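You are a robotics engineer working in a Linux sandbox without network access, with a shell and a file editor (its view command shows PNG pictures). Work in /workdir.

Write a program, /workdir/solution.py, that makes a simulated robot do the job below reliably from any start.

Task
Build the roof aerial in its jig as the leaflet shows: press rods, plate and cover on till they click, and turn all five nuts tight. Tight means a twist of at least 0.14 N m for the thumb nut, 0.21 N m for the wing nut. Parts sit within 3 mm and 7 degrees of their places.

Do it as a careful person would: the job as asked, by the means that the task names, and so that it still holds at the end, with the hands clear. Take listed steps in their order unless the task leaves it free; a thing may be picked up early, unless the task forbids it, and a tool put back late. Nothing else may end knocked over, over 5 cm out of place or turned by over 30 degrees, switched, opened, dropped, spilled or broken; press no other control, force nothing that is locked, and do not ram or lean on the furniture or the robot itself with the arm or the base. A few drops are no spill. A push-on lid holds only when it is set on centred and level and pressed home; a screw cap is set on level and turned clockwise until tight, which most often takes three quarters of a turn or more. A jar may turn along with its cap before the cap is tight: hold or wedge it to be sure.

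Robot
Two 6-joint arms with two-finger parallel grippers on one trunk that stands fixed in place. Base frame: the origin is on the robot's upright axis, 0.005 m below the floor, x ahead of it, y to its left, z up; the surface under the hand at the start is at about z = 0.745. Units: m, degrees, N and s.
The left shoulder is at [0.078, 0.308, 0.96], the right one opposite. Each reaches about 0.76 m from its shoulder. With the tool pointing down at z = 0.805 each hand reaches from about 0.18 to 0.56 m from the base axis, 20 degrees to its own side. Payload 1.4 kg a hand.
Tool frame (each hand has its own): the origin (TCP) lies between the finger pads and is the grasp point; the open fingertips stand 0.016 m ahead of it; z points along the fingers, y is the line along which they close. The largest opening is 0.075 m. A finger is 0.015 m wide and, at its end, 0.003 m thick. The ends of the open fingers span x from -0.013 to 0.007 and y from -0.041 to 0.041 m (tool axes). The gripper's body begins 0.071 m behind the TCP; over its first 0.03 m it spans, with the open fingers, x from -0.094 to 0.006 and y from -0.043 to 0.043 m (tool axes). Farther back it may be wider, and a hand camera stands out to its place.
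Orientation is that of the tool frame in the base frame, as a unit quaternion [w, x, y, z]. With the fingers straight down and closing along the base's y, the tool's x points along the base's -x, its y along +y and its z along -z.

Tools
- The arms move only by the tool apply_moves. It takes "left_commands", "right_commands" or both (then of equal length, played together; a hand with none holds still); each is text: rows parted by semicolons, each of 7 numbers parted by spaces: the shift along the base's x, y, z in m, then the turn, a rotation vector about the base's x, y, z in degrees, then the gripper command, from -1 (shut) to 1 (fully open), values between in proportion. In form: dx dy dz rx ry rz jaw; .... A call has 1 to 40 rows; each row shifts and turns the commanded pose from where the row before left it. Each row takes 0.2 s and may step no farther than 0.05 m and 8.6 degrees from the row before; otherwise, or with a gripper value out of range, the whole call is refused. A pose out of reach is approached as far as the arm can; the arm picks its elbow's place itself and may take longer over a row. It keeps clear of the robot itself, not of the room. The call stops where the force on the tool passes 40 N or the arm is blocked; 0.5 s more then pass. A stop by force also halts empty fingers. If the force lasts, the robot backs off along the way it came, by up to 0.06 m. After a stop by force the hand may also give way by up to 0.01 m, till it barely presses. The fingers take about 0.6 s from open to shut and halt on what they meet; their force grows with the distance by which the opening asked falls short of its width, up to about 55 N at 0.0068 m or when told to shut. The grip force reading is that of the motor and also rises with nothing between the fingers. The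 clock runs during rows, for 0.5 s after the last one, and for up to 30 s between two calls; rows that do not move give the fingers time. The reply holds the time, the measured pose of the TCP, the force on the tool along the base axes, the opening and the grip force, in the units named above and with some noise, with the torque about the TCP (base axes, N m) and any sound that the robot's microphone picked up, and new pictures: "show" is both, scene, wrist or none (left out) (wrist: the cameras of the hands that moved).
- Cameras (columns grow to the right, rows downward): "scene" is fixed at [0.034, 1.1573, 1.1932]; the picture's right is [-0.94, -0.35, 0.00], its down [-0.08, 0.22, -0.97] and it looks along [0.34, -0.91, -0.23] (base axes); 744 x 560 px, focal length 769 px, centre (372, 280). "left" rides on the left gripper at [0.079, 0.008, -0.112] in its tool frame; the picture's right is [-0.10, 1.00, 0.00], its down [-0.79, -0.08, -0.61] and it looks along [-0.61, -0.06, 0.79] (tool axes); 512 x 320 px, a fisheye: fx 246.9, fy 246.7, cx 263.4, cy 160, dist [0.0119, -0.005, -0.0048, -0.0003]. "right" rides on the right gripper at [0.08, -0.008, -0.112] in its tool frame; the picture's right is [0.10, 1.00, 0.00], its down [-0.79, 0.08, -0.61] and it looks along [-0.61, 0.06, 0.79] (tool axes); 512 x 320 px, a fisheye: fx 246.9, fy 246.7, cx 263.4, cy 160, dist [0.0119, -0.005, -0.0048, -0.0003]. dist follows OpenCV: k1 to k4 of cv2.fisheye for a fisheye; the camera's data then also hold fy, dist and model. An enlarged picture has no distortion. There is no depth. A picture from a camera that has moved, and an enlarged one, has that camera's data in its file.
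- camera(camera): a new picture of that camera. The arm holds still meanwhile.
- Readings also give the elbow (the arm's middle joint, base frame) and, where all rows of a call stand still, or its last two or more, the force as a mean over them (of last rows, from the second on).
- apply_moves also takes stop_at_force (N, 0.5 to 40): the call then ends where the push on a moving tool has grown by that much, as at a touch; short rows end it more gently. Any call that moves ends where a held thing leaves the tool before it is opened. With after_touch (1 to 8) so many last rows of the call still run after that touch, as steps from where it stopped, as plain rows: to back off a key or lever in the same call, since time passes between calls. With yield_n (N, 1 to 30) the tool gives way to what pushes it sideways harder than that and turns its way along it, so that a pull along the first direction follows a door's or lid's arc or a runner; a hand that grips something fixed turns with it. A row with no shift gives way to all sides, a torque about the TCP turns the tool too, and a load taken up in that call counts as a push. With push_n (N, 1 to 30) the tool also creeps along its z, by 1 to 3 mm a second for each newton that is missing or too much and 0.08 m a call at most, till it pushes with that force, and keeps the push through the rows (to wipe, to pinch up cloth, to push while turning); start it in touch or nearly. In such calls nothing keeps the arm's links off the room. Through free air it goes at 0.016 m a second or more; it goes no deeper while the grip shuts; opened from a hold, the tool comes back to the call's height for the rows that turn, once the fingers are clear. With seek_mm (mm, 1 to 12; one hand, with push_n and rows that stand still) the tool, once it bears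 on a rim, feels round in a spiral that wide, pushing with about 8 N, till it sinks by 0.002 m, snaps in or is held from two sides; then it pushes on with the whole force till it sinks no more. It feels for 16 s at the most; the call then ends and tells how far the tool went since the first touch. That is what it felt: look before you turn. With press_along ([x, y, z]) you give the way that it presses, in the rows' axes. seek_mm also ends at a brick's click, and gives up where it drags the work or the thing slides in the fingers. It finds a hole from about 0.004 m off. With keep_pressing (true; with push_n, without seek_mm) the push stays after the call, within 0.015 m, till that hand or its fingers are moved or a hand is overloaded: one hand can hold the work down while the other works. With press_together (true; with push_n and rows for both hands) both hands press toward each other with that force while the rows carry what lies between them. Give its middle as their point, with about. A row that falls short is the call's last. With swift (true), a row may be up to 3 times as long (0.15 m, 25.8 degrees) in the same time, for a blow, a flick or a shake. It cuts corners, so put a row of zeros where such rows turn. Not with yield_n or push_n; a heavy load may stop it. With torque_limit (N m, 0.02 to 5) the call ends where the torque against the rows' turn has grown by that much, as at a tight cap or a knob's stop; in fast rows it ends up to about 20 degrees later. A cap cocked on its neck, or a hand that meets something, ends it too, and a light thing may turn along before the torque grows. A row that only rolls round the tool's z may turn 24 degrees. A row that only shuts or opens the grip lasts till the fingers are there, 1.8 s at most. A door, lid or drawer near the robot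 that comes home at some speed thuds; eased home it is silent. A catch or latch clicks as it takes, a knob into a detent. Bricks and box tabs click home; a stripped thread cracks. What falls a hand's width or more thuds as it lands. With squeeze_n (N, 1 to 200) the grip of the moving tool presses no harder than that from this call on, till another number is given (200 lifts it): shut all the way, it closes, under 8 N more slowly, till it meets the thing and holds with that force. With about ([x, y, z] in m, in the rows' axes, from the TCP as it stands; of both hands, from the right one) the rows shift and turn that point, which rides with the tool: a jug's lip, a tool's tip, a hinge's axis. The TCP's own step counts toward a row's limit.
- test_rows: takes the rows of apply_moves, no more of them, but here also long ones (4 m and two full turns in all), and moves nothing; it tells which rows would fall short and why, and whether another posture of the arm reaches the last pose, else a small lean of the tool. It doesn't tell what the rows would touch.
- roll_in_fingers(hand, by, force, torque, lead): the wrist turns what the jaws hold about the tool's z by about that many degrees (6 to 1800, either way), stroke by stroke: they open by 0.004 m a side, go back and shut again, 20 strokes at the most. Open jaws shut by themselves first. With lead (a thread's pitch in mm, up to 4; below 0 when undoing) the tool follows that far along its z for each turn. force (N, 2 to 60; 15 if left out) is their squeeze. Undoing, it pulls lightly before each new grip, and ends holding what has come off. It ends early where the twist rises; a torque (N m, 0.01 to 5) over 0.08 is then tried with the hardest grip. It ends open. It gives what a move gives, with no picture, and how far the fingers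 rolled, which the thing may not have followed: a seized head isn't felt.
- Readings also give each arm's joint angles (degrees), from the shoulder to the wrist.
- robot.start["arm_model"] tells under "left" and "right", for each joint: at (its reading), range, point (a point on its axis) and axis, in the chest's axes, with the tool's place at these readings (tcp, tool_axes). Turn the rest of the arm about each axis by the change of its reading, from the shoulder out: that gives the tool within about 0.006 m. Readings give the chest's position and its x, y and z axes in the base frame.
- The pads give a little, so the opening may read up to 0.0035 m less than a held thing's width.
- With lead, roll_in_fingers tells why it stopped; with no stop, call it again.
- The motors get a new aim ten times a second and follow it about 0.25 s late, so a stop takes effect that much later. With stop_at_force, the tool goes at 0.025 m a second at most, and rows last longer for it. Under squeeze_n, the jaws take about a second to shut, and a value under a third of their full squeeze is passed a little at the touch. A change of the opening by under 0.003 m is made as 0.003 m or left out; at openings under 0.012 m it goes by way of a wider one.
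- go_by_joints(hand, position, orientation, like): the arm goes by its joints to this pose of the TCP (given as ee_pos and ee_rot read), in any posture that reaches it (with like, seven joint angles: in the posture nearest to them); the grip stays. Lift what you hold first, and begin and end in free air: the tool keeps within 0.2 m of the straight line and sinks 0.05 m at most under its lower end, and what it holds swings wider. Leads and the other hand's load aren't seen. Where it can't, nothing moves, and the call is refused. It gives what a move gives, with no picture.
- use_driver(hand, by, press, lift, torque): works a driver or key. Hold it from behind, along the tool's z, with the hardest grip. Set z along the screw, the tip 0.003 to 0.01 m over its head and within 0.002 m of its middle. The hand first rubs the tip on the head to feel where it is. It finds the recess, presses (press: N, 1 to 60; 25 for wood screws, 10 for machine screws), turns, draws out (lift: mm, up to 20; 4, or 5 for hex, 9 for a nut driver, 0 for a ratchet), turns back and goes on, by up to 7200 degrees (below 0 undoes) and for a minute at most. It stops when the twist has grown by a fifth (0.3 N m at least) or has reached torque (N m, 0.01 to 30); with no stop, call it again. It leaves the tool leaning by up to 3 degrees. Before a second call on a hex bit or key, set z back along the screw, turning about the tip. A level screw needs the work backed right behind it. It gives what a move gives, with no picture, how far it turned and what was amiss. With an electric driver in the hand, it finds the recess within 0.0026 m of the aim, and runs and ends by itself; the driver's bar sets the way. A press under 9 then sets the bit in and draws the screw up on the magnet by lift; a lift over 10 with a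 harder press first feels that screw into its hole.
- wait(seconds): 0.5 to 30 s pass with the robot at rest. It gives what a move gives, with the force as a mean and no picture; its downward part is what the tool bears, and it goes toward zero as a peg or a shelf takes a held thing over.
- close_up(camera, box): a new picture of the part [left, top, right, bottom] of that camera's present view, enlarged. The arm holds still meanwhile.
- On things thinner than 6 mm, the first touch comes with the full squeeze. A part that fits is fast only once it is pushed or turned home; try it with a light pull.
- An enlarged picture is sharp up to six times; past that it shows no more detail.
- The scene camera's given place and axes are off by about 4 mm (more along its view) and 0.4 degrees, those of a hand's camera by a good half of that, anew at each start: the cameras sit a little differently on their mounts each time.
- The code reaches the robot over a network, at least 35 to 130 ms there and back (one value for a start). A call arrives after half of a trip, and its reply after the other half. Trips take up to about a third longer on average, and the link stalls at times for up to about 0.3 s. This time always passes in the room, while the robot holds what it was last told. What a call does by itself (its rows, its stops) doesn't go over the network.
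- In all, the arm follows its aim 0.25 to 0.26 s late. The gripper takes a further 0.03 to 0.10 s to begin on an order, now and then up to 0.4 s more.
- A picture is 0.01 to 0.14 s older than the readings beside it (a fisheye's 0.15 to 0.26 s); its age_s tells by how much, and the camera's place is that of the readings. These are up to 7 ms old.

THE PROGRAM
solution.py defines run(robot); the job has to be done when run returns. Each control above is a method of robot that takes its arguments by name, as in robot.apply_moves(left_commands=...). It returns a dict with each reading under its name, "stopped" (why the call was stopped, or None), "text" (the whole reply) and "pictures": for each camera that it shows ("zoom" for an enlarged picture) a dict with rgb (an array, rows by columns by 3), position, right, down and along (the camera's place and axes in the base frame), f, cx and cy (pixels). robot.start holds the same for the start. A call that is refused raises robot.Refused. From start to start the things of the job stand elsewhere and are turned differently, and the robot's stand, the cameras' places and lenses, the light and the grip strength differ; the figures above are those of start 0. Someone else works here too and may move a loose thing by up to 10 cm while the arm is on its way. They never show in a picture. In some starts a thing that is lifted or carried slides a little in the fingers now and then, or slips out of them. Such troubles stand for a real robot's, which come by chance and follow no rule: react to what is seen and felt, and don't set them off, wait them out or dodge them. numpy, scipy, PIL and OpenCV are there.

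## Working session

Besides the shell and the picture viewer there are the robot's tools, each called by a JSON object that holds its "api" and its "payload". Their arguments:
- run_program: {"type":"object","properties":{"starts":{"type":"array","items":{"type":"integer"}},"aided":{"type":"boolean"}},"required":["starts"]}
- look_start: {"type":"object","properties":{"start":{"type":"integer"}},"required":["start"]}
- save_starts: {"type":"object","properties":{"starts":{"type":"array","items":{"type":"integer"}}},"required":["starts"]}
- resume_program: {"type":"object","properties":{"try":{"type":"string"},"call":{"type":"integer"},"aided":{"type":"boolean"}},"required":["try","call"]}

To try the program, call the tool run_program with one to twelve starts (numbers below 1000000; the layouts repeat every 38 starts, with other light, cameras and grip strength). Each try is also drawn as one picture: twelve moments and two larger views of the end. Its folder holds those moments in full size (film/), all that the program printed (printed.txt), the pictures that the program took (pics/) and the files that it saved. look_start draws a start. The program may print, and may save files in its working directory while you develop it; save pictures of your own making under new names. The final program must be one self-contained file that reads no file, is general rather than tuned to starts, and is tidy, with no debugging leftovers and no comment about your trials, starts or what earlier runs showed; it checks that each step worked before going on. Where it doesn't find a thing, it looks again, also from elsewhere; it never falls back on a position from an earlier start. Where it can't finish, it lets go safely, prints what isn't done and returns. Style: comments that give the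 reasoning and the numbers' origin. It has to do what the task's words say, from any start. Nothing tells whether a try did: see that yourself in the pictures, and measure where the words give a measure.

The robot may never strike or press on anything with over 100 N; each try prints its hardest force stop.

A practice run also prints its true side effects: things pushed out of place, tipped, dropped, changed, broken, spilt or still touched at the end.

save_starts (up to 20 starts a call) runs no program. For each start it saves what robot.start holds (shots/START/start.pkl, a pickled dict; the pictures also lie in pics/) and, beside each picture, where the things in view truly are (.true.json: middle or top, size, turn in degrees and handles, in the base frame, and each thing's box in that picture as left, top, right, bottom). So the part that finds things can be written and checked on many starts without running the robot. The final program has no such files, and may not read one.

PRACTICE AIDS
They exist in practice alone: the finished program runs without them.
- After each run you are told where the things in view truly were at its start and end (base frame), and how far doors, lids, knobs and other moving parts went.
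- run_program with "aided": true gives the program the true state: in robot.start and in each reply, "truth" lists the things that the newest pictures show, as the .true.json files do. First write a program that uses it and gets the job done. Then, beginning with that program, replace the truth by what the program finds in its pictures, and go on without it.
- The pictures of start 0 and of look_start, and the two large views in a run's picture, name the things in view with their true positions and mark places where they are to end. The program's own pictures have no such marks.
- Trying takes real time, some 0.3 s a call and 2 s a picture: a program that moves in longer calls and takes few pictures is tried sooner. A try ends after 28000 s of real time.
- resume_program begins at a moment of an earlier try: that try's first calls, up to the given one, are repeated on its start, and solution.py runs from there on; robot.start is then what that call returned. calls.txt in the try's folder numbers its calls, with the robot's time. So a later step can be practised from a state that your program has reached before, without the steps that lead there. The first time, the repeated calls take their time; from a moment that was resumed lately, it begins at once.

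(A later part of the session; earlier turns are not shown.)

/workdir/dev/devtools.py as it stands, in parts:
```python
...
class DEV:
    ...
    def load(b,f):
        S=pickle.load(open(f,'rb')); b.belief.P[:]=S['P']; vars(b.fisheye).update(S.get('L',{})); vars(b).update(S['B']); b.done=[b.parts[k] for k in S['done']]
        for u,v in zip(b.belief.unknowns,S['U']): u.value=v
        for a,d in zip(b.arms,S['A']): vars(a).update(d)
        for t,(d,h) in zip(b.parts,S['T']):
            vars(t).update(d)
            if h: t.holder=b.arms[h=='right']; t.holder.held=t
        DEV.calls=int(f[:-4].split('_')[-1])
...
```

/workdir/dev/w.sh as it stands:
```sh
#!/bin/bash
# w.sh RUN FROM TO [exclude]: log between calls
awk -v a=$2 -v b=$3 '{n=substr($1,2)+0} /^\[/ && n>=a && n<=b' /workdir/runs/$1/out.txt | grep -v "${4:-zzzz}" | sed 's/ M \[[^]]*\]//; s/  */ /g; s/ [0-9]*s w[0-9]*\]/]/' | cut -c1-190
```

```bash
cd /workdir/dev; cat src/75_survey.py src/90_job.py
```

```text
# ----------------------------------------------------------------------------
# Finding the jig and the parts
# ----------------------------------------------------------------------------

# Places on the mat to look at, in rounds: the later ones see round the boom's other side.
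LOOKOUTS = [[(x * s, y) for y, s in ((130, 1), (390, -1), (-110, 1), (-370, -1)) for x in (-115, 0, 115)],
            [(x, y) for y in (450, 260, 60, -60, -240, -420) for x in (-150, -50, 50, 170)]]


class Surveyor(Bench):
    def wide_view(self, arm):
        """A whole picture. It also gives the mat's colour, against which all others are judged."""
        picture = arm.snap()
        chroma = picture.chroma[::3, ::3].reshape(-1, 2)
        for _ in range(4):
            near = chroma[norm(chroma - arm.mat, axis=1) < 0.2]
            if len(near) > 200:
                arm.mat = np.median(near, 0)
        return picture

    def find_fingers(self, arm):
        """Measures how the camera sits on the hand, from the open fingers against the mat."""
        def predict():
            return arm.mount.estimate().inverse()

        for s in SIDES:
            shape = Shape([Solid((piece.points + Y * WIDEST / 2) * [1, s, 1]) for piece in FINGER.solids[:2]])
            picture = self.close_up(arm, [at(arm.pose(), [0, s * WIDEST / 2, 0])])
            fit = Fit(picture, shape, predict().T, self.belief.spread(predict()),
                      lambda points: points[:, 2] > 0).best()
            DEV.show(fit, "fingers")  #dev
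            if fit.score > 0.4:
                T, noise = fit.reading()
                self.belief.update(predict, T, noise + covariance(about(0.1, 2), shift(0, s * WIDEST / 2, 10)))
            DEV.say("fingers", arm.side, fit.score, as_six(inv(arm.given_mount) @ arm.mount.value))  #dev

    def rough_jig(self, arm, picture):
        """The jig's pose that best explains which pixels show mat, and the share that it explains."""
        pixels = np.mgrid[0:picture.size[0]:5, 0:picture.size[1]:5].reshape(2, -1).T
        rays = picture.rays(pixels)
        free = picture.shows(rays) & ~arm.hides(rays * 400, 5)
        rays, (u, v) = rays[free], pixels[free].T
        teal = norm(picture.chroma[v, u] - arm.mat, axis=1) < OFF_MAT
        guess = self.seen_by(arm, self.jig)
        root = np.linalg.cholesky(self.belief.spread(guess))

        def agreement(draw):
            camera = inv(guess.T @ nudge(root @ draw))
            ways = rays @ camera[:3, :3].T
            (x, y, _), (bx, by, _) = ((camera[:3, 3] + ways * (z - camera[2, 3]) / ways[:, 2:].clip(None, -0.01)).T
                                      for z in (0, BOOM_TOP - 5))
            # The mat's outline, less the leaflet and the boom.
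            mat = (abs(x - 86) < 264) & (abs(y - 5) < 477) & ((x < 196) | (abs(y - 12) > 216))
            return np.mean(teal == (mat & ((abs(bx) > 11) | (abs(by - 5) > 298))))

        # Draws poses at random, then again and again round the best tenth of them.
        random = np.random.default_rng(0)
        draws = random.normal(size=(3000, 6))
        for _ in range(20):
            best = np.array(sorted(draws, key=lambda d: 0.0005 * d @ d - agreement(d))[:50])
            draws = random.multivariate_normal(best.mean(0), 1.4 * np.cov(best.T), 500)
        return guess.T @ nudge(root @ best.mean(0)), agreement(best[0]) * (teal.mean() > 0.2)

    def sight_jig(self, arm, near, reach=150):
        """Measures the stretch of the jig nearest to a point."""
        y = np.clip(near[1], reach - 300, 300 - reach)
        picture = self.close_up(arm, [(0, y - reach, BOOM_TOP), (0, y + reach, BOOM_TOP)])
        return self.measure(arm, picture, self.jig)

    def find_jig(self):
        for arm in self.arms:
            arm.swing(arm.aside)
        for arm in self.arms:
            # Postures with the hand high over the table's middle, then its sides.
            for heading in (-30, -5, -50):
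                arm.swing(np.array([heading * arm.sign, 14, 78, 84, 0, -heading * arm.sign]))
                picture = self.wide_view(arm)
                T, share = self.rough_jig(arm, picture)
                fit = Fit(picture, self.jig.shape, T, covariance([7, 11, 8, 2, 3, 1]),
                          self.sight_test(arm, self.jig)).best()
                DEV.show(fit, "roughjig")  #dev
                DEV.say("rough jig", arm.side, share, fit.score, as_six(inv(T) @ fit.T))  #dev
                if share > 0.8 and fit.score > 0.45:
                    self.belief.update(lambda: self.seen_by(arm, self.jig), fit.T,
                                       covariance([2, 2, 3, 1, 6, 0.5], shift(0, 0, BOOM_TOP)))
                    if self.sight_jig(arm, Y * 150 * arm.sign):
                        break
            else:
                raise GiveUp("the jig isn't to be seen")
            self.find_fingers(arm)
            arm.swing(arm.aside)

    def aim_camera(self, point, distance, arms=None):
        """Takes the handier arm's camera to see a point from above; returns that arm, if any."""
        options = []
        for arm, lean, side, twist in itertools.product(arms or self.arms, range(-10, 41, 5), (0, -15, 15), (0, 0.5, 1)):
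            # The middle of what the fingers leave in view lies 17 degrees off the tool's axis.
            T = (shift(*point) @ turn(Z * twist * bearing(point - arm.stand()[:3, 3])) @ turn(X * side)
                 @ turn(Y * (180 - lean)) @ shift(*-arm.given_mount[:3, 3] - at(turn(Y * -17), Z * distance)))
            cost = self.reach_cost(arm, T) + (abs(lean + 5) + abs(side) + 10 * twist) / 100
            options.append((cost - 0.3 * (point[1] * arm.sign > 0), arm, T))
        cloud = self.cloud()
        for cost, arm, T in sorted(options, key=lambda option: option[0]):
            if (np.isfinite(cost) and self.elbow_room(arm, T, arm.rough_angles(T)) > 15
                    and self.clearance(T, WIDEST, cloud) > 25):
                arm.opening = WIDEST
                self.travel(arm, T)
                return arm

    def blobs(self, arm, picture, near):
        """Points on whatever stands out from the mat and is no known thing, each with its blob's radius."""
        pitch = 2.5
        ground = np.mgrid[-195:260:pitch, -480:540:pitch, 8:9][..., 0].transpose(1, 2, 0)
        seen = at(inv(arm.pose() @ arm.mount.value), ground)
        clear = picture.shows(seen) & (norm((ground - near)[..., :2], axis=2) < 270)
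        clear[clear] = self.sight_test(arm, margin=4)(seen[clear]) & (BACKDROP.distance(ground[clear]) > 14)
        tint = sample(picture.chroma, picture.pixels(seen)) - arm.mat

        def thick(mask, cells):
            return cv2.morphologyEx(np.uint8(mask), cv2.MORPH_OPEN, np.ones((cells, cells), np.uint8)) > 0

        def pieces(mask):
            count, labels, stats, _ = cv2.connectedComponentsWithStats(np.uint8(mask & clear))
            for k in sorted(range(1, count), key=lambda k: -stats[k, 4]):
                if stats[k, 4] * pitch ** 2 > 45:
                    (x, y), radius = cv2.minEnclosingCircle(np.float32(ground[labels == k][:, :2]))
                    yield np.array([x, y, 8]), radius, labels == k

        # A rod's clip also shows by its colour where the rod has rolled off the mat.
        for colour in (RED, YELLOW, BLUE):
            for middle, _, _ in pieces(thick(has_colour(tint, colour), 3)):
                yield middle, 0
        other = (ground[..., 0] > -MAT[0]) & (abs(ground[..., 1]) < MAT[1]) & (norm(tint, axis=2) > OFF_MAT)
        DEV.masks(sample(picture.rgb, picture.pixels(seen)), [(0, has_colour(tint, c)) for c in (RED, YELLOW, BLUE)] + [(0, other)], clear)  #dev
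        for middle, radius, mask in pieces(other):
            for core, _, _ in pieces(thick(mask, 7)):
                yield core, radius
            yield middle, radius

    def recognise(self, arm, picture, kind, middle, scatter, but=None, anyhow=False):
        """The best fit, if any, of a kind of part near a point, however it is turned and whichever way up.

        Unless anyhow, it lies flat on the mat or, if it is a thin one, on blocks.
        """
        camera = arm.pose() @ arm.mount.value
        in_sight = self.sight_test(arm, but)
        height, *doubt = (3, 8, 12, 12) if anyhow else (6, 5, 1.5, 1.5) if kind.propped else (0, 0.3, 1, 1)
        step = np.clip(6 / kind.shape.radius / RAD, 4, 15)
        blind = self.belief.spread(arm.camera().inverse())
        starts = []
        for rest, order in kind.postures:
            centre = at(rest, kind.shape.middle)
            sight = middle - camera[:3, 3]
            place = camera[:3, 3] + sight * (min(centre[2], 20) + height - camera[2, 3]) / sight[2]
            for yaw in np.arange(0, 360 / order, step):
                P = shift(*place[:2], height) @ turn(Z * yaw) @ shift(*-centre[:2]) @ rest
                spread = covariance([scatter, scatter, *doubt, step], inv(rest) @ shift(*centre))
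                fit = Fit(picture, kind.shape, inv(camera) @ P, spread + covariance(blind, inv(P)), in_sight)
                fit.kind, fit.place, fit.doubt = kind, P, spread
                starts += fit.shifted(rough=True)
        fits = [fit.refine() for fit in sorted(starts, key=lambda fit: -fit.score)[:3 * len(kind.postures) + 1]]
        for fit in fits:
            fit.score *= min(1, fit.share / 0.6) * self.colour_match(arm, fit)
            # A neighbour that looks alike isn't taken for it.
            middle = at(camera @ fit.T, kind.shape.middle)
            fit.score *= all(norm(middle - other.middle()) > 12 for other in self.standing(but))
        return sorted(fits, key=lambda fit: -fit.score)[:1]

    def colour_match(self, arm, fit):
        """1 if no mat shows through the fitted shape and its main body has no other kind's colour."""
        def tints(points):
            points = at(fit.T, points)
            points = np.r_[points[:1], points[fit.picture.shows(points) & fit.in_sight(points)]]
            return sample(fit.picture.chroma, fit.picture.pixels(points[None]))[0] - arm.mat

        solid = np.mean(norm(tints(fit.shape.cloud), axis=1) > OFF_MAT * 0.7)
        body = tints(fit.shape.solids[0].surface(2))
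        shares = {colour: has_colour(body, colour).mean() for colour in (RED, YELLOW, BLUE)}
        # Glare whitens brass and plastic alike, so only a wrong colour counts against a fit.
        wrong = max(share for colour, share in shares.items() if colour != fit.kind.colour)
        fit.note = int(solid * 100), int(wrong * 100)  #dev
        return min(1, solid / 0.55) * min(1, 1.2 - 0.5 * wrong)

    def adopt(self, arm, thing, fit):
        thing.known, thing.holder = True, None
        thing.place.reset(fit.place, fit.doubt)
        self.belief.update(lambda: self.seen_by(arm, thing), *fit.reading())

    def missing(self):
        return {t.kind: t for t in self.parts if not t.known}

    def inspect(self, arm, near, anyhow=False):
        """Tries the missing parts on each blob round a point."""
        wide, tried = self.wide_view(arm), []
        while self.missing():
            for middle, radius in self.blobs(arm, wide, near):
                if norm((middle - near)[:2]) > 190 or any(
                        norm(middle - before) < 8 and (size or not radius) for before, size in tried):
                    continue
                tried.append((middle, radius))
                kinds = [k for k in self.kinds.values() if (k.shape.radius < 2.2 * radius + 12 if radius else k.is_rod)]
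                if not set(kinds) & set(self.missing()):
                    continue
                picture = self.close_up(arm, [middle], min(max(k.shape.radius for k in kinds), 1.3 * radius or 80) + 12)
                loose = anyhow or middle[1] > MAT[1]
                # Of the shapes that fit, the one that explains the most edge is taken. Kinds that
                # aren't missing join in, so that one of them isn't mistaken for another.
                fits = []
                for kind in sorted(kinds, key=lambda k: k not in self.missing()):
                    if kind in self.missing() or any(f.score > CONVINCING for f in fits):
                        fits += self.recognise(arm, picture, kind, middle, 4 + kind.shape.radius / 8, anyhow=loose)
                fit = max(fits, key=lambda f: (f.score - 0.55) * f.length, default=None)
                DEV.blob(middle, radius, None, fits, fit)  #dev
                if fit and fit.score > CONVINCING and fit.kind in self.missing():
                    self.adopt(arm, self.missing()[fit.kind], fit)
                    break
            else:
                return

    def search(self, kind=None, near=None):
        """Looks for all missing parts, or one of a kind: first round a point, then all over the mat."""
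        def count():
            return sum(t.known for t in self.parts if t.kind is kind)

        before = count()
        rounds = [[np.array([x, y, 0.0]) for x, y in points] for points in LOOKOUTS]
        if near is not None:
            rounds = [[near * [1, 1, 0]]] * 2 + [sorted(points, key=lambda p: norm(p - near)) for points in rounds]
        for k, points in enumerate(rounds):
            for point in points:
                arm = self.missing() and count() == before and self.aim_camera(point, 280 if k % 2 else 320)
                if arm:
                    self.sight_jig(arm, point)
                    self.inspect(arm, point, anyhow=k % 2)


# ----------------------------------------------------------------------------
# The job
# ----------------------------------------------------------------------------

class Job(Screwer):
    def loose(self, step):
        return [t for t in self.parts if t.kind.name == step.kind and t.known and not t.fitted]

    def seats(self, step):
        """The poses in which the hand may let go of a step's part."""
        kind = self.kinds[step.kind]
        seat = shift(0, 0, step.entry - 3 if step.finish == "screw" else 2) @ step.seat
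        return [seat @ turn(Z * a) for a in range(0, 360, 15 if kind.is_round else 360 // kind.order)]

    def clear_away(self, thing, coming, step):
        """Moves a part aside now if, after the coming steps, it would be harder to get at."""
        for _ in range(3):
            planner = Planner(self, thing, self.seats(step), coming)
            later, _ = planner.next_move()
            # What lies under the aerial is also hard to see.
            above = planner.cloud[planner.cloud[:, 2] > BOOM_TOP + 2]
            later += 1.5 * (norm((above - thing.middle())[:, :2], axis=1).min() < 20)
            now, move = planner.next_move(early=True) if later > 3 else (np.inf, None)
            if not now < later - 0.3:
                break
            self.pick(thing, move)
            self.set_down(thing, move.target)

    def make_room(self, steps):
        """Sees to the loose parts near the first of these steps, before its part roofs them over."""
        roof = KDTree(at(steps[0].seat, self.kinds[steps[0].kind].shape.cloud)[:, :2])
        for k, step in {step.kind: (k, step) for k, step in enumerate(steps) if step.kind != steps[0].kind}.values():
            for thing in self.loose(step):
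                if not thing.handy and roof.query(thing.middle()[:2])[0] < 130:
                    self.clear_away(thing, steps[:k], step)
                    thing.handy = True

    def fetch(self, step):
        """Gets a part for the step into a grip that can seat it; returns it and its seat."""
        things, seats = self.loose(step), self.seats(step)
        # One that lies askew on the seat is in the way of any other.
        things = [t for t in things if (self.misfit(t, step.seat)[:2] < 20).all()] or things
        for _ in range(6):
            plans = [(Planner(self, thing, seats).next_move(), thing) for thing in things]
            (_, move), thing = min(plans, key=lambda plan: plan[0][0])
            if not move:
                raise GiveUp("no grip reaches the " + step.kind)
            self.pick(thing, move)
            if move.final:
                return thing, step.seat @ turn(Z * bearing((inv(step.seat) @ move.target)[:3, 0]))
            self.set_down(thing, move.target)
            things = [thing]
        raise Mishap("it doesn't come to lie handily")

    def is_on(self, thing, step):
        """Whether a part has got past the top of its stud or the boom."""
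        most = [3, step.entry - 2 if step.finish == "screw" else 4.5, 8]
        return thing.threaded or (self.misfit(thing, step.seat) < most).all()

    def do_step(self, step):
        # What two presses don't get home has caught on something, and is set on anew.
        thing = next((t for t in self.loose(step) if self.is_on(t, step) and (t.presses < 2 or self.latched())), None)
        if not thing:
            thing, seat = self.fetch(step)
            thing.presses = 0
            self.heard.clear()
            self.insert(thing, seat, step)
            self.withdraw(thing.holder, thing, seat)
            if not self.is_on(thing, step) and not self.latched():
                raise Mishap("it sits askew")
        if step.finish == "press" and not self.latched():
            thing.presses += 1
            self.withdraw(self.press(thing), thing, step.seat)
            if not self.latched():
                raise Mishap("it hasn't clicked")
        if step.finish == "screw":
            self.screw(thing, step.seat)
        thing.fitted = True
        self.heard.clear()
        DEV.say("DONE", step.kind, self.misfit(thing, step.seat))  #dev

    def empty_hands(self):
        """Puts down what a hand still holds, or notes where it fell."""
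        for arm in self.arms:
            thing = arm.held
            if thing and arm.gap < EMPTY:
                self.lose(thing, "it has fallen")
            if thing:
                self.set_down(thing, Planner(self, thing).nearest_spot())

    def take_step(self, steps):
        """Does the first of these steps, starting over after each mishap."""
        step = steps[0]
        for _ in range(12):
            try:
                self.empty_hands()
                if self.lost:
                    self.search(self.lost.kind, self.lost.middle())
                    self.lost = None
                if not self.loose(step):
                    self.search(self.kinds[step.kind])
                if not self.loose(step):
                    raise GiveUp(f"the {step.kind} isn't to be found")
                self.make_room(steps)
                return self.do_step(step)
            except Mishap as mishap:
                print(f"At the {step.kind}: {mishap}.")
                DEV.say("MISHAP", mishap)  #dev
        raise GiveUp(f"the {step.kind} went wrong again and again")

    def leave(self):
        """Puts down what the hands hold, and takes them clear."""
        for action in [self.empty_hands] * 2 + [functools.partial(self.park, arm) for arm in self.arms]:
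            try:
                action()
            except (GiveUp, Mishap, self.robot.Refused) as why:
                print(f"On leaving: {why}.")


def run(robot):
    job, steps = Job(robot), list(STEPS)
    try:
        job.find_jig()
        job.search()
        while steps:
            job.take_step(steps)
            steps.pop(0)
        print("The aerial is built.")
    except (GiveUp, Mishap, robot.Refused) as why:
        print(f"Stopping: {why}. Not done:", ", ".join(step.kind for step in steps))
    job.leave()
```

```bash
cd /workdir/dev; cat src/85_build.py src/87_screw.py
```

```text
# ----------------------------------------------------------------------------
# Fitting the parts
# ----------------------------------------------------------------------------

# Where to aim after a part has caught on its stud's top: the same again, then round about.
RETRIES = [0 * X] * 3 + [level(a) * (0.8 + a / 1500) for a in range(0, 1200, 137)]


class Builder(Handler):
    def sight_seat(self, arm, thing, seat):
        """Measures the aerial and the part in the same picture, so that the arm's errors drop out."""
        points = np.r_[at(thing.pose(), thing.shape.corners), [seat[:3, 3] + Y * 55 * s for s in SIDES]]
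        picture = self.close_up(arm, points)
        near = [t for t in self.parts if t.fitted and t is not thing and abs(t.middle() - seat[:3, 3])[1] < 60]
        landmarks = [self.jig] + sorted(near, key=lambda t: abs(t.shape.radius - 50))[:2]
        self.unseen = 0 if any([self.measure(arm, picture, t) for t in landmarks]) else self.unseen + 1
        if self.unseen > 8:
            raise GiveUp("the aerial isn't in its jig any more")
        return self.measure(arm, picture, thing)

    def insert(self, thing, seat, step):
        """Brings the held part over its seat, and down as far as it goes by itself."""
        arm, entry = thing.holder, step.entry
        # A nut slides down to where the thread begins.
        lowest = entry - 5 if step.finish == "screw" else 1

        def tool(offset):
            return shift(*offset) @ seat @ inv(thing.place.value)

        def sight():
            if not self.sight_seat(arm, thing, seat) and not self.measure_hold(thing):
                raise Mishap("it has shifted in the fingers")
            q = arm.angles(tool(Z * entry))
            if (q < LOWEST).any() or (q > HIGHEST).any():
                raise Mishap("held like this, it can't be set on straight")

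        def height():
            return (thing.pose() - seat)[2, 3]

        def sink(offset, heights):
            # Once the part is past its entry, it is only friction that stops the arm short.
            for way in (heights, [heights[-1] - 1.5]):
                arm.bear_down([tool(offset + Z * h) for h in [*way, way[-1]]],
                              [0] * len(way) + [1.5], thing.place.value[:3, 3])
                DEV.rel("sink %.0f" % way[-1], thing, seat)  #dev
                if not heights[-1] + 2.8 < height() < entry - 1:
                    break
            return height() < heights[-1] + 2.8

        self.travel(arm, tool(Z * max(entry + 16, 32)))
        sight()
        for offset in RETRIES:
            arm.glide(tool(offset + Z * (entry + 4)))
            sight()
            DEV.rel("seen", thing, seat)  #dev
            arm.settle(tool(offset + Z * (entry + 2.5)), 0.45, 1.3, [thing.place.value[:3, 3]], tries=5)
            # Short rows, as the joints break loose one after another and a long one would swerve.
            if sink(offset, entry + np.array([1.7, 0.9, 0.1, -0.8, -2, -3.5, -5])):
                if entry - 5 <= lowest or sink(offset, np.linspace(entry - 5, lowest, int(entry / 4) + 1)[1:]):
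                    return
            arm.glide(shift(0, 0, entry + 7 - height()) @ arm.pose(), touching=True)
        raise Mishap("it doesn't go on")

    def misfit(self, thing, seat):
        """How far a part is beside and above its seat, and how far turned; round ones may only tilt."""
        P = thing.pose()
        off = thing.middle() - at(seat, thing.shape.middle)
        turned = angle(P[:3, 2], Z) if thing.kind.is_round else norm(rotvec(inv(thing.kind.nearest(seat, P)) @ P))
        return np.array([norm(off[:2]), abs(off[2]), turned])

    def confirm(self, arm, thing, seat):
        """Measures a part on the aerial, from elsewhere if it doesn't show from here."""
        thing.place.loosen(thing.level_spread([0.7, 0.7, 3, 2, 2, 2]))
        if not self.sight_seat(arm, thing, seat):
            views = (self.aim_camera(thing.middle(), far, [a]) for far in (220, 300) for a in self.arms)
            if not any(a and self.sight_seat(a, thing, seat) for a in views):
                self.lose(thing, "it isn't on the aerial")
        DEV.rel("end", thing, seat)  #dev

    def withdraw(self, arm, thing, seat):
        """Takes the hand off a part on the aerial, and measures how that sits."""
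        if thing.holder:
            self.let_go(thing)
        self.lift(arm, self.cloud())
        self.confirm(arm, thing, seat)

    def latched(self):
        return [sound for sound in self.heard if sound in ("snap", "click", "pop")][-1:] in (["snap"], ["click"])

    def press(self, thing):
        """Presses on the middle of a part with the shut fingers, harder and harder till it clicks."""
        top = at(thing.pose(), Z * thing.shape.boxes[0, 1, 2])
        cloud, options = self.cloud(), []
        cloud = cloud[(cloud[:, 2] > top[2] + 3) | (norm(cloud - top, axis=1) > 25)]
        # The hand leans a little, so that it is known which corner of the fingertips bears.
        for arm, yaw, lean in itertools.product(self.arms, range(0, 360, 15), (-30, -18, -8, 8, 18, 30)):
            corner = np.array([6.5 if lean < 0 else -5, 0, FINGERTIP])
            T = shift(*top) @ turn(Z * yaw) @ turn(Y * (180 + lean)) @ shift(*-corner)
            options.append((self.reach_cost(arm, T) + self.reach_cost(arm, shift(0, 0, 30) @ T)
                            + (lean / 40) ** 2, arm, T, corner))
        for cost, arm, T, corner in sorted(options, key=lambda option: option[0]):
            if np.isfinite(cost) and min(self.clearance(T, 0, cloud), self.elbow_room(arm, T, arm.rough_angles(T))) > 3:
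                break
        else:
            raise GiveUp("no finger reaches the " + thing.kind.name)
        arm.opening = 0
        self.travel(arm, shift(0, 0, 16) @ T)
        self.sight_seat(arm, thing, thing.pose())
        arm.glide(shift(0, 0, 5) @ T)
        arm.settle(shift(0, 0, 5) @ T, 1.2, 3, [corner], tries=3)
        arm.glide(T, touching=True)
        arm.bear_down([shift(0, 0, -2) @ T] * 2, [2, 4], corner)
        T = arm.pose()
        # Push fits take up to about 25 N; a call stops by itself at 40 N.
        for force in range(10, 38, 3):
            if not arm.bear_down([T], [force], corner) or self.latched():
                break
        DEV.say("   pressed", force, self.heard, at(arm.pose(), corner) - top, arm.reply[arm.side + "_wrist_force"])  #dev
        if not arm.adrift:
            arm.bear_down([T] * 3, [force * 0.6, force * 0.3, 0], corner)
        arm.glide(shift(0, 0, 10) @ T, touching=True)
        return arm


# ----------------------------------------------------------------------------
# Turning the nuts
# ----------------------------------------------------------------------------

# A stroke begins with the nut at yaw, and depth is how far the fingers then reach below its top.
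Stroke = namedtuple("Stroke", "arm grip yaw length depth")
FINGER_ROOM = 9  # how much wider than a nut the fingers open
TIGHT = {"thumb nut": 0.14, "wing nut": 0.21}  # N m, from the task
LEAD = 0.9 / 360  # mm for a degree; the threads are M5 and M6
MOST_TURNS = 12  # nearly twice what a thread is long
ANY_YAW = [0.3, 0.3, 1, 0.3, 0.3, 36]  # a spread that takes in every turn of a wing nut


class Screwer(Builder):
    def round_about(self, thing, seat):
        """What stands near a nut. The fingertips pass over what is low, or rest on it, as on the balun's core."""
        cloud = self.cloud(but=thing)
        return cloud[(norm(cloud - seat[:3, 3], axis=1) < 200) & (cloud[:, 2] > seat[2, 3] + 13)]

    def strokes(self, thing, seat):
        """All clockwise turns of a nut on its seat that the arms have room for."""
        cloud, yaws = self.round_about(thing, seat), np.arange(0, -360, -10)
        for arm, grip in itertools.product(self.arms, thing.kind.twists):
            poses = np.array([seat @ turn(Z * yaw) @ grip.T for yaw in yaws])
            depth = thing.shape.corners[:, 2].max() - at(grip.T, FINGER.corners)[:, 2].min()
            costs = self.reach_cost(arm, poses) + self.reach_cost(arm, shift(0, 0, depth + 16) @ poses)
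            free = [np.isfinite(cost) and self.clearance(T, grip.width + FINGER_ROOM, cloud) > 2
                    and self.elbow_room(arm, T, arm.rough_angles(T)) > 0 for cost, T in zip(costs, poses)]
            for k in np.flatnonzero(free):
                yield Stroke(arm, grip, yaws[k], 10 * (np.argmin(np.roll(free, -k)) - 1), depth)

    def askew(self, thing, stroke):
        """How far the fingers would be turned from the nut's wings, as a share of what they bear.

        The blades are wide enough for wing tips 16 degrees askew; closing on the hub, they square the wings up.
        """
        turned = wrap(stroke.yaw - bearing(thing.pose()[:3, 0]), 360 / thing.kind.order)
        return abs(turned) / (16 if stroke.grip.width > 30 else 24)

    def best_stroke(self, thing, strokes):
        """The stroke that turns farthest from how the nut stands."""
        def merit(stroke):
            askew = self.askew(thing, stroke)
            return (stroke.length - 25 * askew ** 2 - 1000 * (askew > 0.8 or stroke.length < 20)
                    - 0.5 * angle(stroke.grip.T[:3, 2], -Z) - 50 * stroke.grip.cost)

        return max(strokes, key=merit)

    def take_nut(self, thing, seat, strokes):
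        """Grips the nut on its stud for the best of the strokes, and returns that."""
        def tool(height):
            P = thing.pose()
            return shift(*P[:2, 3], max(P[2, 3], seat[2, 3]) + height) @ turn(Z * stroke.yaw) @ stroke.grip.T

        for attempt in range(5):
            stroke = self.best_stroke(thing, strokes)
            arm = stroke.arm
            DEV.say("stroke", arm.side, stroke.yaw, stroke.length, stroke.grip.width, angle(stroke.grip.T[:3, 2], -Z))  #dev
            arm.opening = stroke.grip.width + FINGER_ROOM
            self.travel(arm, tool(stroke.depth + 9))
            if not self.sight_seat(arm, thing, seat) and not attempt:
                self.confirm(arm, thing, seat)
            elif self.askew(thing, stroke) < 1.1:
                break
        DEV.rel("nut", thing, seat)  #dev
        arm.settle(tool(stroke.depth + 6), 2.5, 6, tries=2)
        arm.glide(tool(0), pace=6, touching=True)
        arm.settle(tool(0), 3, 2, tries=1, touching=True)
        DEV.say("    down", at(arm.pose(), Z * 16) - at(tool(0), Z * 16), arm.reply[arm.side + "_wrist_force"])  #dev
        arm.jaws(0)
        if not arm.grips(stroke.grip):
            self.leave_nut(arm, thing, stroke)
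            thing.place.loosen(ANY_YAW)
            raise Mishap("the fingers missed the nut")
        return stroke

    def twist(self, arm, thing, angles, **options):
        """Turns the hand about the nut's axis; returns how far it got and the torque that it then bears."""
        T, axis = arm.pose(), thing.pose()[:3, 3]
        # The aerial weighs under 3 N and lies loose in the jig, so the hand keeps it down.
        arm.bear_down([shift(0, 0, -a * LEAD) @ turn_about(axis, Z * -a) @ T for a in angles],
                      [2] * len(angles), at(inv(T), axis), **options)
        turned = (-rotvec(arm.pose() @ inv(T))[2] + 20) % 360 - 20
        thing.place.reset(thing.place.estimate() @ turn(Z * -turned) @ shift(0, 0, -turned * LEAD), about(0, 0))
        force, torque = arm.reply[arm.side + "_wrist_force"], arm.reply[arm.side + "_ft_torque"]
        torque = (torque + np.cross(arm.pose()[:3, 3] - axis, force) / 1000)[2]
        DEV.say("    twist", angles[-1], turned, at(arm.pose() @ inv(T), axis) - axis, force, "Mz", torque, arm.gap)  #dev
        return turned, torque

    def leave_nut(self, arm, thing, stroke):
        arm.jaws(stroke.grip.width + FINGER_ROOM)
        arm.glide(shift(0, 0, stroke.depth + 13) @ arm.pose(), touching=True)
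        thing.place.loosen([0, 0, 0.5, 0.1, 0.1, 8])

    def tighten(self, arm, thing, room, enough):
        """Turns on in small steps, within room degrees; tells whether the torque stayed above enough."""
        torques = [0]
        while room > 0 and len(torques) < 16:
            turned, torque = self.twist(arm, thing, [8])
            room -= turned
            torques.append(torque)
            if min(torques[-2:]) > enough or torque > 1.35 * enough:
                return True
        return False

    def screw(self, thing, seat):
        """Runs a nut down its stud, and tightens it."""
        tight = TIGHT[thing.kind.name]
        strokes = list(self.strokes(thing, seat))
        if not strokes:
            raise GiveUp("no hand has room to turn the " + thing.kind.name)
        # The stud tells where the nut is; the pictures then need only tell how high, and how it is turned.
        P = thing.pose()
        thing.place.reset(shift(*seat[:2, 3], P[2, 3]) @ turn(Z * bearing(P[:3, 0])), [0.4, 0.4, 1.5, 0.5, 0.5, 3])
        thing.threaded = True
        idle = [0.06]  # the torques read while it runs freely: the joints' friction
        total = 0
        while total < MOST_TURNS * 360 and len(idle) < 100:
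            stroke = self.take_nut(thing, seat, strokes)
            arm = stroke.arm
            turned, torque = self.twist(arm, thing, eased(stroke.length // 24 + 2) * stroke.length,
                                        swift=True, torque_limit=tight)
            total += turned
            idle.append(torque)
            # Half as much again as is asked for, since a reading scatters by 0.04 N m.
            enough = max(np.median(idle), 0.06) + 1.5 * tight
            done = ((turned < stroke.length - 8 or torque > enough - tight / 2)
                    and self.tighten(arm, thing, stroke.length + 8 - turned, enough))
            self.leave_nut(arm, thing, stroke)
            if DEV.fast and len(idle) > (3 if thing.kind.order > 2 else 2): return  #dev
            if "crack" in self.heard:
                raise GiveUp("a thread has stripped")
            if done:
                self.sight_seat(arm, thing, seat)
                DEV.rel("tight", thing, seat)  #dev
                return
        raise Mishap("the nut doesn't get tight")
```

```bash
cd /workdir/dev; ./w.sh 041_start0 860 890 "swing"; echo ....;  ./w.sh 041_start0 950 1010 "swing\|jig sc" | head -70; ls ../runs/041_start0 | grep -v "^f[0-9]" | head -50
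```

```text
[860] settle 4 [0.4 0.3 0.5]
[861] sink 7 [-1.7 0.7 11.3 0. 0.1 -0. ] F [-1.1, -0.9, 3.3] gap 49.0
[864] fit 372 r jig sc 0.78 len 90 d [ 0. -0.1 0. ] [ 0. 0. -0.] sur 0.4
[864] fit 373 r long rod sc 0.79 len 132 d [0.1 0.1 0.1] [ 0. -0. -0.] sur 0.55
[864] fit 374 r plate held sc 0.81 len 384 d [-0. 0. -0.] [-0.1 0.1 -0. ] sur 0.51
[864] seen [-2.5 -0.1 13.8 -0. 0.2 0.2] F [0.9, -0.3, -0.4] gap 49.0
[869] settle 4 [-0.5 0.6 -0.8]
[870] sink 7 [ 0.2 -0.5 8.1 -0. -0.2 0. ] F [0.8, -0.5, -0.1] gap 49.0
[871] sink 1 [ 0.3 -0.5 7.1 -0. -0.2 -0. ] F [-1.0, -1.0, 4.4] gap 49.0
[872] sink -0 [ 0.4 -0.4 7. 0.2 -0.2 -0. ] F [-1.5, -0.3, 4.9] gap 49.0
[875] fit 375 r jig sc 0.78 len 86 d [-0.3 0.1 -0.3] [-0. 0. 0.] sur 1.08
[875] fit 376 r long rod sc 0.78 len 141 d [-0.2 0.2 -0.1] [-0. -0.1 0. ] sur 1.04
[875] fit 377 r plate held sc 0.81 len 384 d [-0. 0. -0.] [-0.1 0.1 0. ] sur 0.49
[875] seen [-0.6 -1.2 14.8 -0.1 0.4 0. ] F [-1.5, 0.0, -0.5] gap 49.0
[880] settle 4 [ 0.6 -0.5 0.3]
[881] sink 7 [ 0.7 0. 7.5 -0.1 0.1 0. ] F [0.7, -0.7, 1.1] gap 49.0
[882] sink 1 [ 0.7 0.2 7. -0.1 0.1 0. ] F [-1.7, -2.5, 2.8] gap 49.0
[883] sink -0 [ 0.7 0.2 6.9 -0.1 0.2 0. ] F [-0.5, 0.0, 5.0] gap 49.0
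[884] MISHAP it doesn't go on
[886] fit 378 r plate held sc 0.79 len 382 d [-0.1 -0.1 0.1] [ 0.2 0.2 -0. ] sur 1.13
[889] settle 1 [ 0.3 -1. 0.4]
[889] down [ 0.3 -1. 0.4 -0.2 0.1 -0. ] F [-0.3, -1.0, -0.2] gap 49.0
....
[950] fit 405 r jig sc 0.74 len 216 d [-0.4 0. -0.6] [ 0.1 -0. -0. ] sur 1.55
[950] fit 406 r plate sc 0.79 len 423 d [-0. 0.2 -0.4] [-0.1 -0. -0.2] sur 1.35
[950] fit 407 r dipole sc 0.71 len 428 d [-1.2 0. -0.2] [ 0.4 -1. -0.1] sur 1.28
[950] end [-1. -0.4 -0.1 0.2 -0.8 -0. ]
[950] DONE dipole [1.2 0.1 0.8]
[950] STEP 9 balun
[950] plan balun 1.39 right final [-144.5 205.5 0. ] -> [ 0. -4.1 56. ] up 0 0 w 16.0 tip [0. 0.8 4.6] lean 10 10
[952] fit 408 r balun sc 0.73 len 289 d [-0.2 -0.5 -1.2] [-0.2 0.2 -0.2] sur 1.96
[955] settle 2 [-0.1 1.7 -0.5]
[957] settle 1 [ 0.4 1.2 -0.6]
[958] gap 22.6 16.0 54.7
[960] MISHAP the fingers missed it
[960] plan balun 1.39 right final [-144.7 205.3 -0.1] -> [ 0. -4.1 56. ] up 0 0 w 16.0 tip [0. 0.8 4.6] lean 10 10
[962] fit 409 r balun sc 0.74 len 290 d [0. 0.6 0.5] [ 0.1 -0.1 0.1] sur 0.94
[965] settle 2 [-0.1 -0.5 1.4]
[968] settle 2 [-0.2 -0.1 -0.1]
[969] gap 14.0 16.0 54.6
[969] lift (array([0., 0., 3.]), array([ 0., 0., 41.])) -0.57
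[971] fit 410 r balun held sc 0.71 len 181 d [2.9 1.6 2.1] [0.2 0.2 0.2] sur 3.87
[973] fit 411 r jig sc 0.73 len 90 d [-0.6 -0.7 -0.1] [-0. 0. -0.] sur 1.65
[973] fit 412 r plate sc 0.82 len 346 d [ 0.2 0. -0.5] [-0.1 -0.2 -0. ] sur 0.9
[973] fit 413 r long rod sc 0.78 len 206 d [-0. 0.3 0.4] [ 0. -0.1 0. ] sur 1.61
[973] fit 414 r balun held sc 0.73 len 181 d [0.1 0.1 0.1] [ 0.4 -0.3 0.1] sur 1.08
[975] fit 415 r jig sc 0.72 len 74 d [-0.7 -0.1 -0.4] [-0. -0. -0.] sur 2.53
[975] fit 416 r plate sc 0.83 len 345 d [ 0. 0. -0.6] [-0.1 -0.1 0.1] sur 1.46
[975] fit 417 r long rod sc 0.78 len 204 d [-0.2 0.1 -0.2] [0. 0.1 0.2] sur 1.2
[975] fit 418 r balun held sc 0.72 len 181 d [0.1 0.1 0. ] [ 0.4 -0.4 0.2] sur 0.94
[975] seen [ 1.3 -0.4 20.7 0.2 -0.4 0. ] F [1.3, 1.9, 0.1] gap 14.0
[980] settle 4 [ 0.8 -0.1 0.6]
[981] sink 9 [-0.5 -0.7 8.9 -0.1 0.2 0.1] F [-0.8, -0.1, 0.4] gap 14.0
[982] sink 1 [-0.2 -0.1 0. -0.2 0.3 0.2] F [-0.1, -0.7, 1.4] gap 14.0
[983] lift (array([0., 0., 3.]), array([ 0., 0., 41.])) -0.62
[985] fit 419 r jig sc 0.73 len 95 d [ 0. -0.3 0.2] [ 0. -0. -0.] sur 0.63
[985] fit 420 r plate sc 0.82 len 376 d [ 0.4 -0.1 -0.4] [-0.1 -0. 0. ] sur 1.08
[985] fit 421 r long rod sc 0.77 len 208 d [0.1 0.1 0.1] [0. 0. 0.2] sur 0.93
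[985] fit 422 r balun sc 0.79 len 247 d [-0.4 -0. 0.6] [ 0.3 -0. 0.1] sur 0.43
[985] end [-0.6 -0. 0.4 0.2 0.3 0.2]
[985] DONE balun [0.6 0.4 0.4]
[985] STEP 10 thumb nut
[985] plan thumb nut 1.27 right final [ -86.1 -258.4 0. ] -> [21. -4.1 65. ] up 0 0 w 22.34 tip [0. 0. 8.5] lean 0 0
[987] fit 423 r thumb nut sc 0.73 len 139 d [0.8 0. 0.1] [ 0. -0. 0.5] sur 1.11
[988] settle 0 [-0.3 0.4 0.7]
[989] settle 0 [-0.9 0.7 -0.8]
[990] gap 20.1 22.34 54.9
[990] lift (array([0., 0., 3.]), array([ 0., 0., 41.])) -0.57
[992] fit 424 r thumb nut held sc 0.64 len 81 d [-0.1 -0.2 0.7] [ 0.7 -1.3 -0.2] sur 1.2
[994] fit 425 r jig sc 0.76 len 64 d [-0.1 -0.8 0. ] [0. 0. 0.] sur 1.34
[994] fit 426 r plate sc 0.8 len 359 d [-0.3 0.2 -0.2] [-0.5 0.1 0.3] sur 1.86
[994] fit 427 r balun sc 0.77 len 203 d [ 0.2 0.3 -0.6] [1.1 0.1 0.1] sur 2.29
[994] fit 428 r thumb nut held sc 0.69 len 79 d [-0. -0.2 0.1] [-0.1 -0.7 -0. ] sur 0.89
[996] fit 429 r jig sc 0.79 len 78 d [-0.1 -0.5 0.1] [-0. 0. -0.] sur 1.61
[996] fit 430 r plate sc 0.79 len 347 d [-0.1 0.1 -0. ] [-0.3 0.1 -0.1] sur 0.94
[996] fit 431 r balun sc 0.74 len 160 d [-0. 0.1 -0. ] [ 1. 0.3 -0.2] sur 2.09
[996] fit 432 r thumb nut held sc 0.73 len 79 d [-0. -0.2 0.2] [-0.1 -0.4 -0. ] sur 0.7
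[996] seen [ 0.2 0.6 13.8 0. 0.2 0.1] F [0.4, 0.4, 0.4] gap 20.1
[1001] settle 4 [-0.9 -1. -1.8]
[1002] sink 6 [ 3.7 0.8 11.3 0.1 -0.8 0.1] F [1.7, -0.3, 2.2] gap 20.1
[1005] fit 433 r jig sc 0.76 len 72 d [-0.3 -1.3 0.2] [-0. 0. -0.] sur 2.92
[1005] fit 434 r plate sc 0.79 len 340 d [-0.2 -0.1 -0.3] [-0.3 0.2 -0. ] sur 1.36
[1005] fit 435 r balun sc 0.74 len 172 d [ 0.1 -0.2 -0.1] [0.7 0.2 0.6] sur 2.46
[1005] fit 436 r thumb nut held sc 0.68 len 80 d [ 0.1 -0.1 0.3] [-0.5 -0.4 -0. ] sur 0.65
[1005] seen [ 1.9 1.5 15.1 0.1 -0.2 0.2] F [-0.7, -1.1, -0.8] gap 20.1
[1008] settle 3 [ 0.2 0.4 -0.2]
[1009] sink 6 [ 0.4 0. 6.3 -0.1 -0.1 0.1] F [1.7, 0.3, 0.2] gap 20.0
[1010] lift (array([0., 0., 3.]), array([ 0., 0., 41.])) -0.69
calls.txt
film
film.png
log.pkl
m0019.jpg
m0020.jpg
m0021.jpg
m0022.jpg
m0026.jpg
m0034.jpg
m0035.jpg
m0043.jpg
m0051.jpg
m0052.jpg
m0055.jpg
m0060.jpg
m0061.jpg
m0062.jpg
m0063.jpg
m0064.jpg
m0067.jpg
m0068.jpg
m0074.jpg
m0075.jpg
m0080.jpg
m0082.jpg
m0083.jpg
m0088.jpg
m0096.jpg
m0106.jpg
m0110.jpg
m0114.jpg
m0119.jpg
m0125.jpg
m0129.jpg
m0135.jpg
m0141.jpg
m0147.jpg
m0150.jpg
m0155.jpg
m0161.jpg
m0168.jpg
m0171.jpg
m0174.jpg
m0177.jpg
m0183.jpg
m0189.jpg
m0195.jpg
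m0200.jpg
m0205.jpg
```

```bash
cd /workdir/dev; grep -n "thumb nut" ../runs/041_start0/out.txt | grep "blob\|part \|STEP\|DONE" | sed 's/  */ /g' | cut -c1-170 | awk 'NR<=70'; python - <<'E'
import json
for t in json.load(open('/workdir/shots/0/pics/000_scene.true.json')) if True else []:
    print(t) if 'nut' in str(t) else None
E
```

```text
15:[22 25s w55] blob 14 [-75. 78.] 16 None [('thumb nut', 0.81, 153, 100, 0), ('washer', 0.62, 144), ('wing nut', 0.33, 182)]
20:[28 36s w67] blob 18 [ -8. 285.] 8 None [('wing nut', 0.43, 107, 79, 68), ('thumb nut', 0.41, 126), ('washer', 0.27, 113)]
21:[29 36s w68] blob 19 [-28. 220.] 8 None [('thumb nut', 0.37, 102, 63, 0), ('washer', 0.31, 106), ('wing nut', 0.31, 150)]
22:[30 36s w69] blob 20 [-21. 295.] 5 None [('wing nut', 0.43, 107, 79, 70), ('thumb nut', 0.41, 125), ('washer', 0.29, 118)]
28:[37 42s w86] blob 25 [188. 279.] 9 None [('wing nut', 0.45, 107, 52, 0), ('washer', 0.36, 144), ('thumb nut', 0.31, 169)]
29:[38 42s w87] blob 26 [195. 300.] 6 None [('wing nut', 0.3, 128, 57, 100), ('thumb nut', 0.0, 126), ('washer', 0.0, 79)]
34:[44 53s w99] blob 30 [ 48. 450.] 25 None [('wing nut', 0.37, 188, 68, 8), ('short rod', 0.34, 221), ('thumb nut', 0.21, 151)]
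35:[45 53s w101] blob 31 [187. 292.] 5 None [('wing nut', 0.42, 128, 68, 0), ('washer', 0.31, 141), ('thumb nut', 0.0, 144)]
47:[61 72s w126] blob 39 [ 59. -122.] 20 None [('wing nut', 0.7, 160, 82, 1), ('washer', 0.39, 144), ('thumb nut', 0.33, 158)]
48:[62 72s w129] blob 40 [-92. -69.] 19 None [('wing nut', 0.69, 183, 86, 0), ('washer', 0.34, 142), ('thumb nut', 0.26, 139)]
49:[63 72s w130] blob 41 [ -76. -155.] 14 None [('washer', 0.83, 142, 100, 2), ('thumb nut', 0.62, 139), ('wing nut', 0.4, 174)]
54:[69 77s w141] blob 45 [ 141. -172.] 19 None [('thumb nut', 0.48, 95, 91, 0), ('strap', 0.4, 222)]
55:[70 77s w142] blob 46 [ -12. -279.] 10 None [('thumb nut', 0.48, 95, 88, 9)]
56:[71 77s w142] blob 47 [ 49. -120.] 11 None [('thumb nut', 0.22, 135, 32, 0)]
60:[76 82s w152] blob 50 [ 50. -120.] 10 None [('thumb nut', 0.21, 139, 32, 0)]
61:[77 82s w152] blob 51 [180. 9.] 9 None [('thumb nut', 0.22, 142, 87, 0)]
64:[81 88s w158] blob 53 [ 75. -342.] 66 None [('dipole', 0.33, 385), ('thumb nut', 0.31, 153, 77, 29), ('reflector', 0.2, 542)]
67:[84 88s w172] blob 56 [ 74. -376.] 9 None [('thumb nut', 0.19, 116, 31, 5)]
68:[85 88s w173] blob 57 [ 75. -308.] 8 None [('thumb nut', 0.11, 108, 25, 12)]
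71:[89 97s w176] blob 59 [ 75. -341.] 17 None [('thumb nut', 0.28, 156, 53, 18)]
72:[90 97s w177] blob 60 [ -74. -340.] 16 None [('thumb nut', 0.24, 138, 57, 9)]
73:[91 97s w177] blob 61 [ 74. -375.] 9 None [('thumb nut', 0.24, 125, 41, 7)]
74:[92 97s w178] blob 62 [ -74. -375.] 7 None [('thumb nut', 0.21, 104, 44, 3)]
75:[93 97s w178] blob 63 [ 75. -308.] 8 None [('thumb nut', 0.11, 113, 29, 12)]
78:[97 99s w182] blob 65 [ -74. -340.] 17 None [('thumb nut', 0.27, 146, 71, 21)]
79:[98 99s w182] blob 66 [ -72. -375.] 8 None [('thumb nut', 0.12, 101, 24, 1)]
80:[99 99s w183] blob 67 [ -74. -306.] 6 None [('thumb nut', 0.28, 91, 77, 31)]
81:[100 99s w183] blob 68 [ 2. -314.] 7 None [('thumb nut', 0.31, 120, 83, 0)]
82:[101 99s w184] blob 69 [ -24. -330.] 9 None [('thumb nut', 0.3, 119, 83, 0)]
86:[107 104s w189] blob 71 [-16. 460.] 5 None [('thumb nut', 0.18, 121, 28, 0)]
89:[111 106s w192] blob 73 [ -4. 310.] 9 None [('thumb nut', 0.38, 100, 96, 0)]
92:[115 108s w195] blob 75 [ -6. 305.] 15 None [('thumb nut', 0.38, 121, 92, 0)]
93:[116 108s w196] blob 76 [124. 275.] 9 None [('thumb nut', 0.49, 164, 85, 0)]
96:[120 110s w198] blob 78 [202. 315.] 31 None [('thumb nut', 0.33, 165, 94, 95)]
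97:[121 110s w199] blob 79 [125. 279.] 10 None [('thumb nut', 0.46, 166, 86, 0)]
98:[122 110s w199] blob 80 [231. 343.] 6 None [('thumb nut', 0.32, 169, 46, 13)]
101:[126 113s w203] blob 82 [ -2. 201.] 5 None [('thumb nut', 0.31, 98, 86, 0)]
104:[130 114s w206] blob 84 [ -5. 195.] 8 None [('thumb nut', 0.24, 152, 41, 0)]
105:[131 114s w207] blob 85 [ 2. 438.] 10 None [('thumb nut', 0.0, 139, 76, 0)]
106:[132 114s w207] blob 86 [ -8. 286.] 5 None [('thumb nut', 0.47, 95, 86, 0)]
109:[136 116s w210] blob 88 [ 1. 438.] 11 None [('thumb nut', 0.33, 166, 82, 0)]
110:[137 116s w211] blob 89 [ 65. 370.] 6 None [('thumb nut', 0.27, 146, 37, 0)]
111:[138 116s w211] blob 90 [198. 304.] 6 None [('thumb nut', 0.31, 154, 75, 83)]
114:[142 118s w214] blob 92 [180. 104.] 111 None [('thumb nut', 0.46, 169, 100, 0)]
115:[143 118s w215] blob 93 [195. 302.] 6 None [('thumb nut', 0.33, 167, 69, 81)]
116:[144 118s w216] blob 94 [188. 281.] 10 None [('thumb nut', 0.31, 167, 70, 79)]
121:[151 123s w222] blob 97 [-14. 215.] 19 None [('thumb nut', 0.37, 97, 100, 0)]
122:[152 123s w222] blob 98 [-5. 31.] 5 None [('thumb nut', 0.22, 162, 42, 0)]
125:[156 126s w225] blob 100 [178. -9.] 91 None [('thumb nut', 0.27, 168, 89, 0)]
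126:[157 126s w226] blob 101 [179. 162.] 48 None [('thumb nut', 0.31, 170, 53, 0)]
127:[158 126s w227] blob 102 [119. 208.] 7 None [('thumb nut', 0.53, 165, 76, 0)]
130:[162 128s w229] blob 104 [179. 10.] 198 None [('thumb nut', 0.31, 168, 84, 0)]
131:[163 128s w230] blob 105 [124. 205.] 11 None [('thumb nut', 0.45, 163, 83, 0)]
141:[178 140s w244] blob 110 [180. 2.] 198 None [('thumb nut', 0.35, 161, 98, 0)]
142:[179 140s w245] blob 111 [ 250. -221.] 26 None [('thumb nut', 0.37, 174, 100, 0)]
143:[180 140s w245] blob 112 [ 234. -222.] 26 None [('thumb nut', 0.35, 174, 100, 0)]
146:[184 144s w249] blob 114 [ -75. -348.] 16 None [('thumb nut', 0.27, 117, 75, 1)]
147:[185 144s w249] blob 115 [ -9. -276.] 6 None [('thumb nut', 0.47, 102, 72, 4)]
148:[186 144s w250] blob 116 [ -74. -378.] 6 None [('thumb nut', 0.24, 102, 46, 0)]
151:[190 146s w253] blob 118 [ -76. -344.] 15 None [('thumb nut', 0.29, 139, 56, 1)]
152:[191 146s w253] blob 119 [ -75. -308.] 6 None [('thumb nut', 0.34, 95, 61, 7)]
153:[192 146s w254] blob 120 [ -75. -379.] 5 None [('thumb nut', 0.28, 100, 48, 1)]
156:[196 147s w257] blob 122 [ 72. -344.] 16 None [('thumb nut', 0.32, 132, 56, 2)]
157:[197 147s w257] blob 123 [ 72. -309.] 8 None [('thumb nut', 0.34, 113, 52, 18)]
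160:[201 149s w260] blob 125 [ 225. -218.] 8 None [('thumb nut', 0.31, 160, 87, 0)]
161:[202 149s w261] blob 126 [ 79. -344.] 14 None [('thumb nut', 0.25, 145, 62, 34)]
164:[206 152s w264] blob 128 [ -75. -348.] 9 None [('thumb nut', 0.2, 111, 50, 29)]
165:[207 152s w265] blob 129 [ -76. -374.] 7 None [('thumb nut', 0.29, 107, 47, 8)]
168:[211 154s w268] blob 131 [ 72. -344.] 17 None [('thumb nut', 0.31, 139, 73, 32)]
169:[212 154s w269] blob 132 [ -76. -339.] 15 None [('thumb nut', 0.25, 139, 57, 23)]
```

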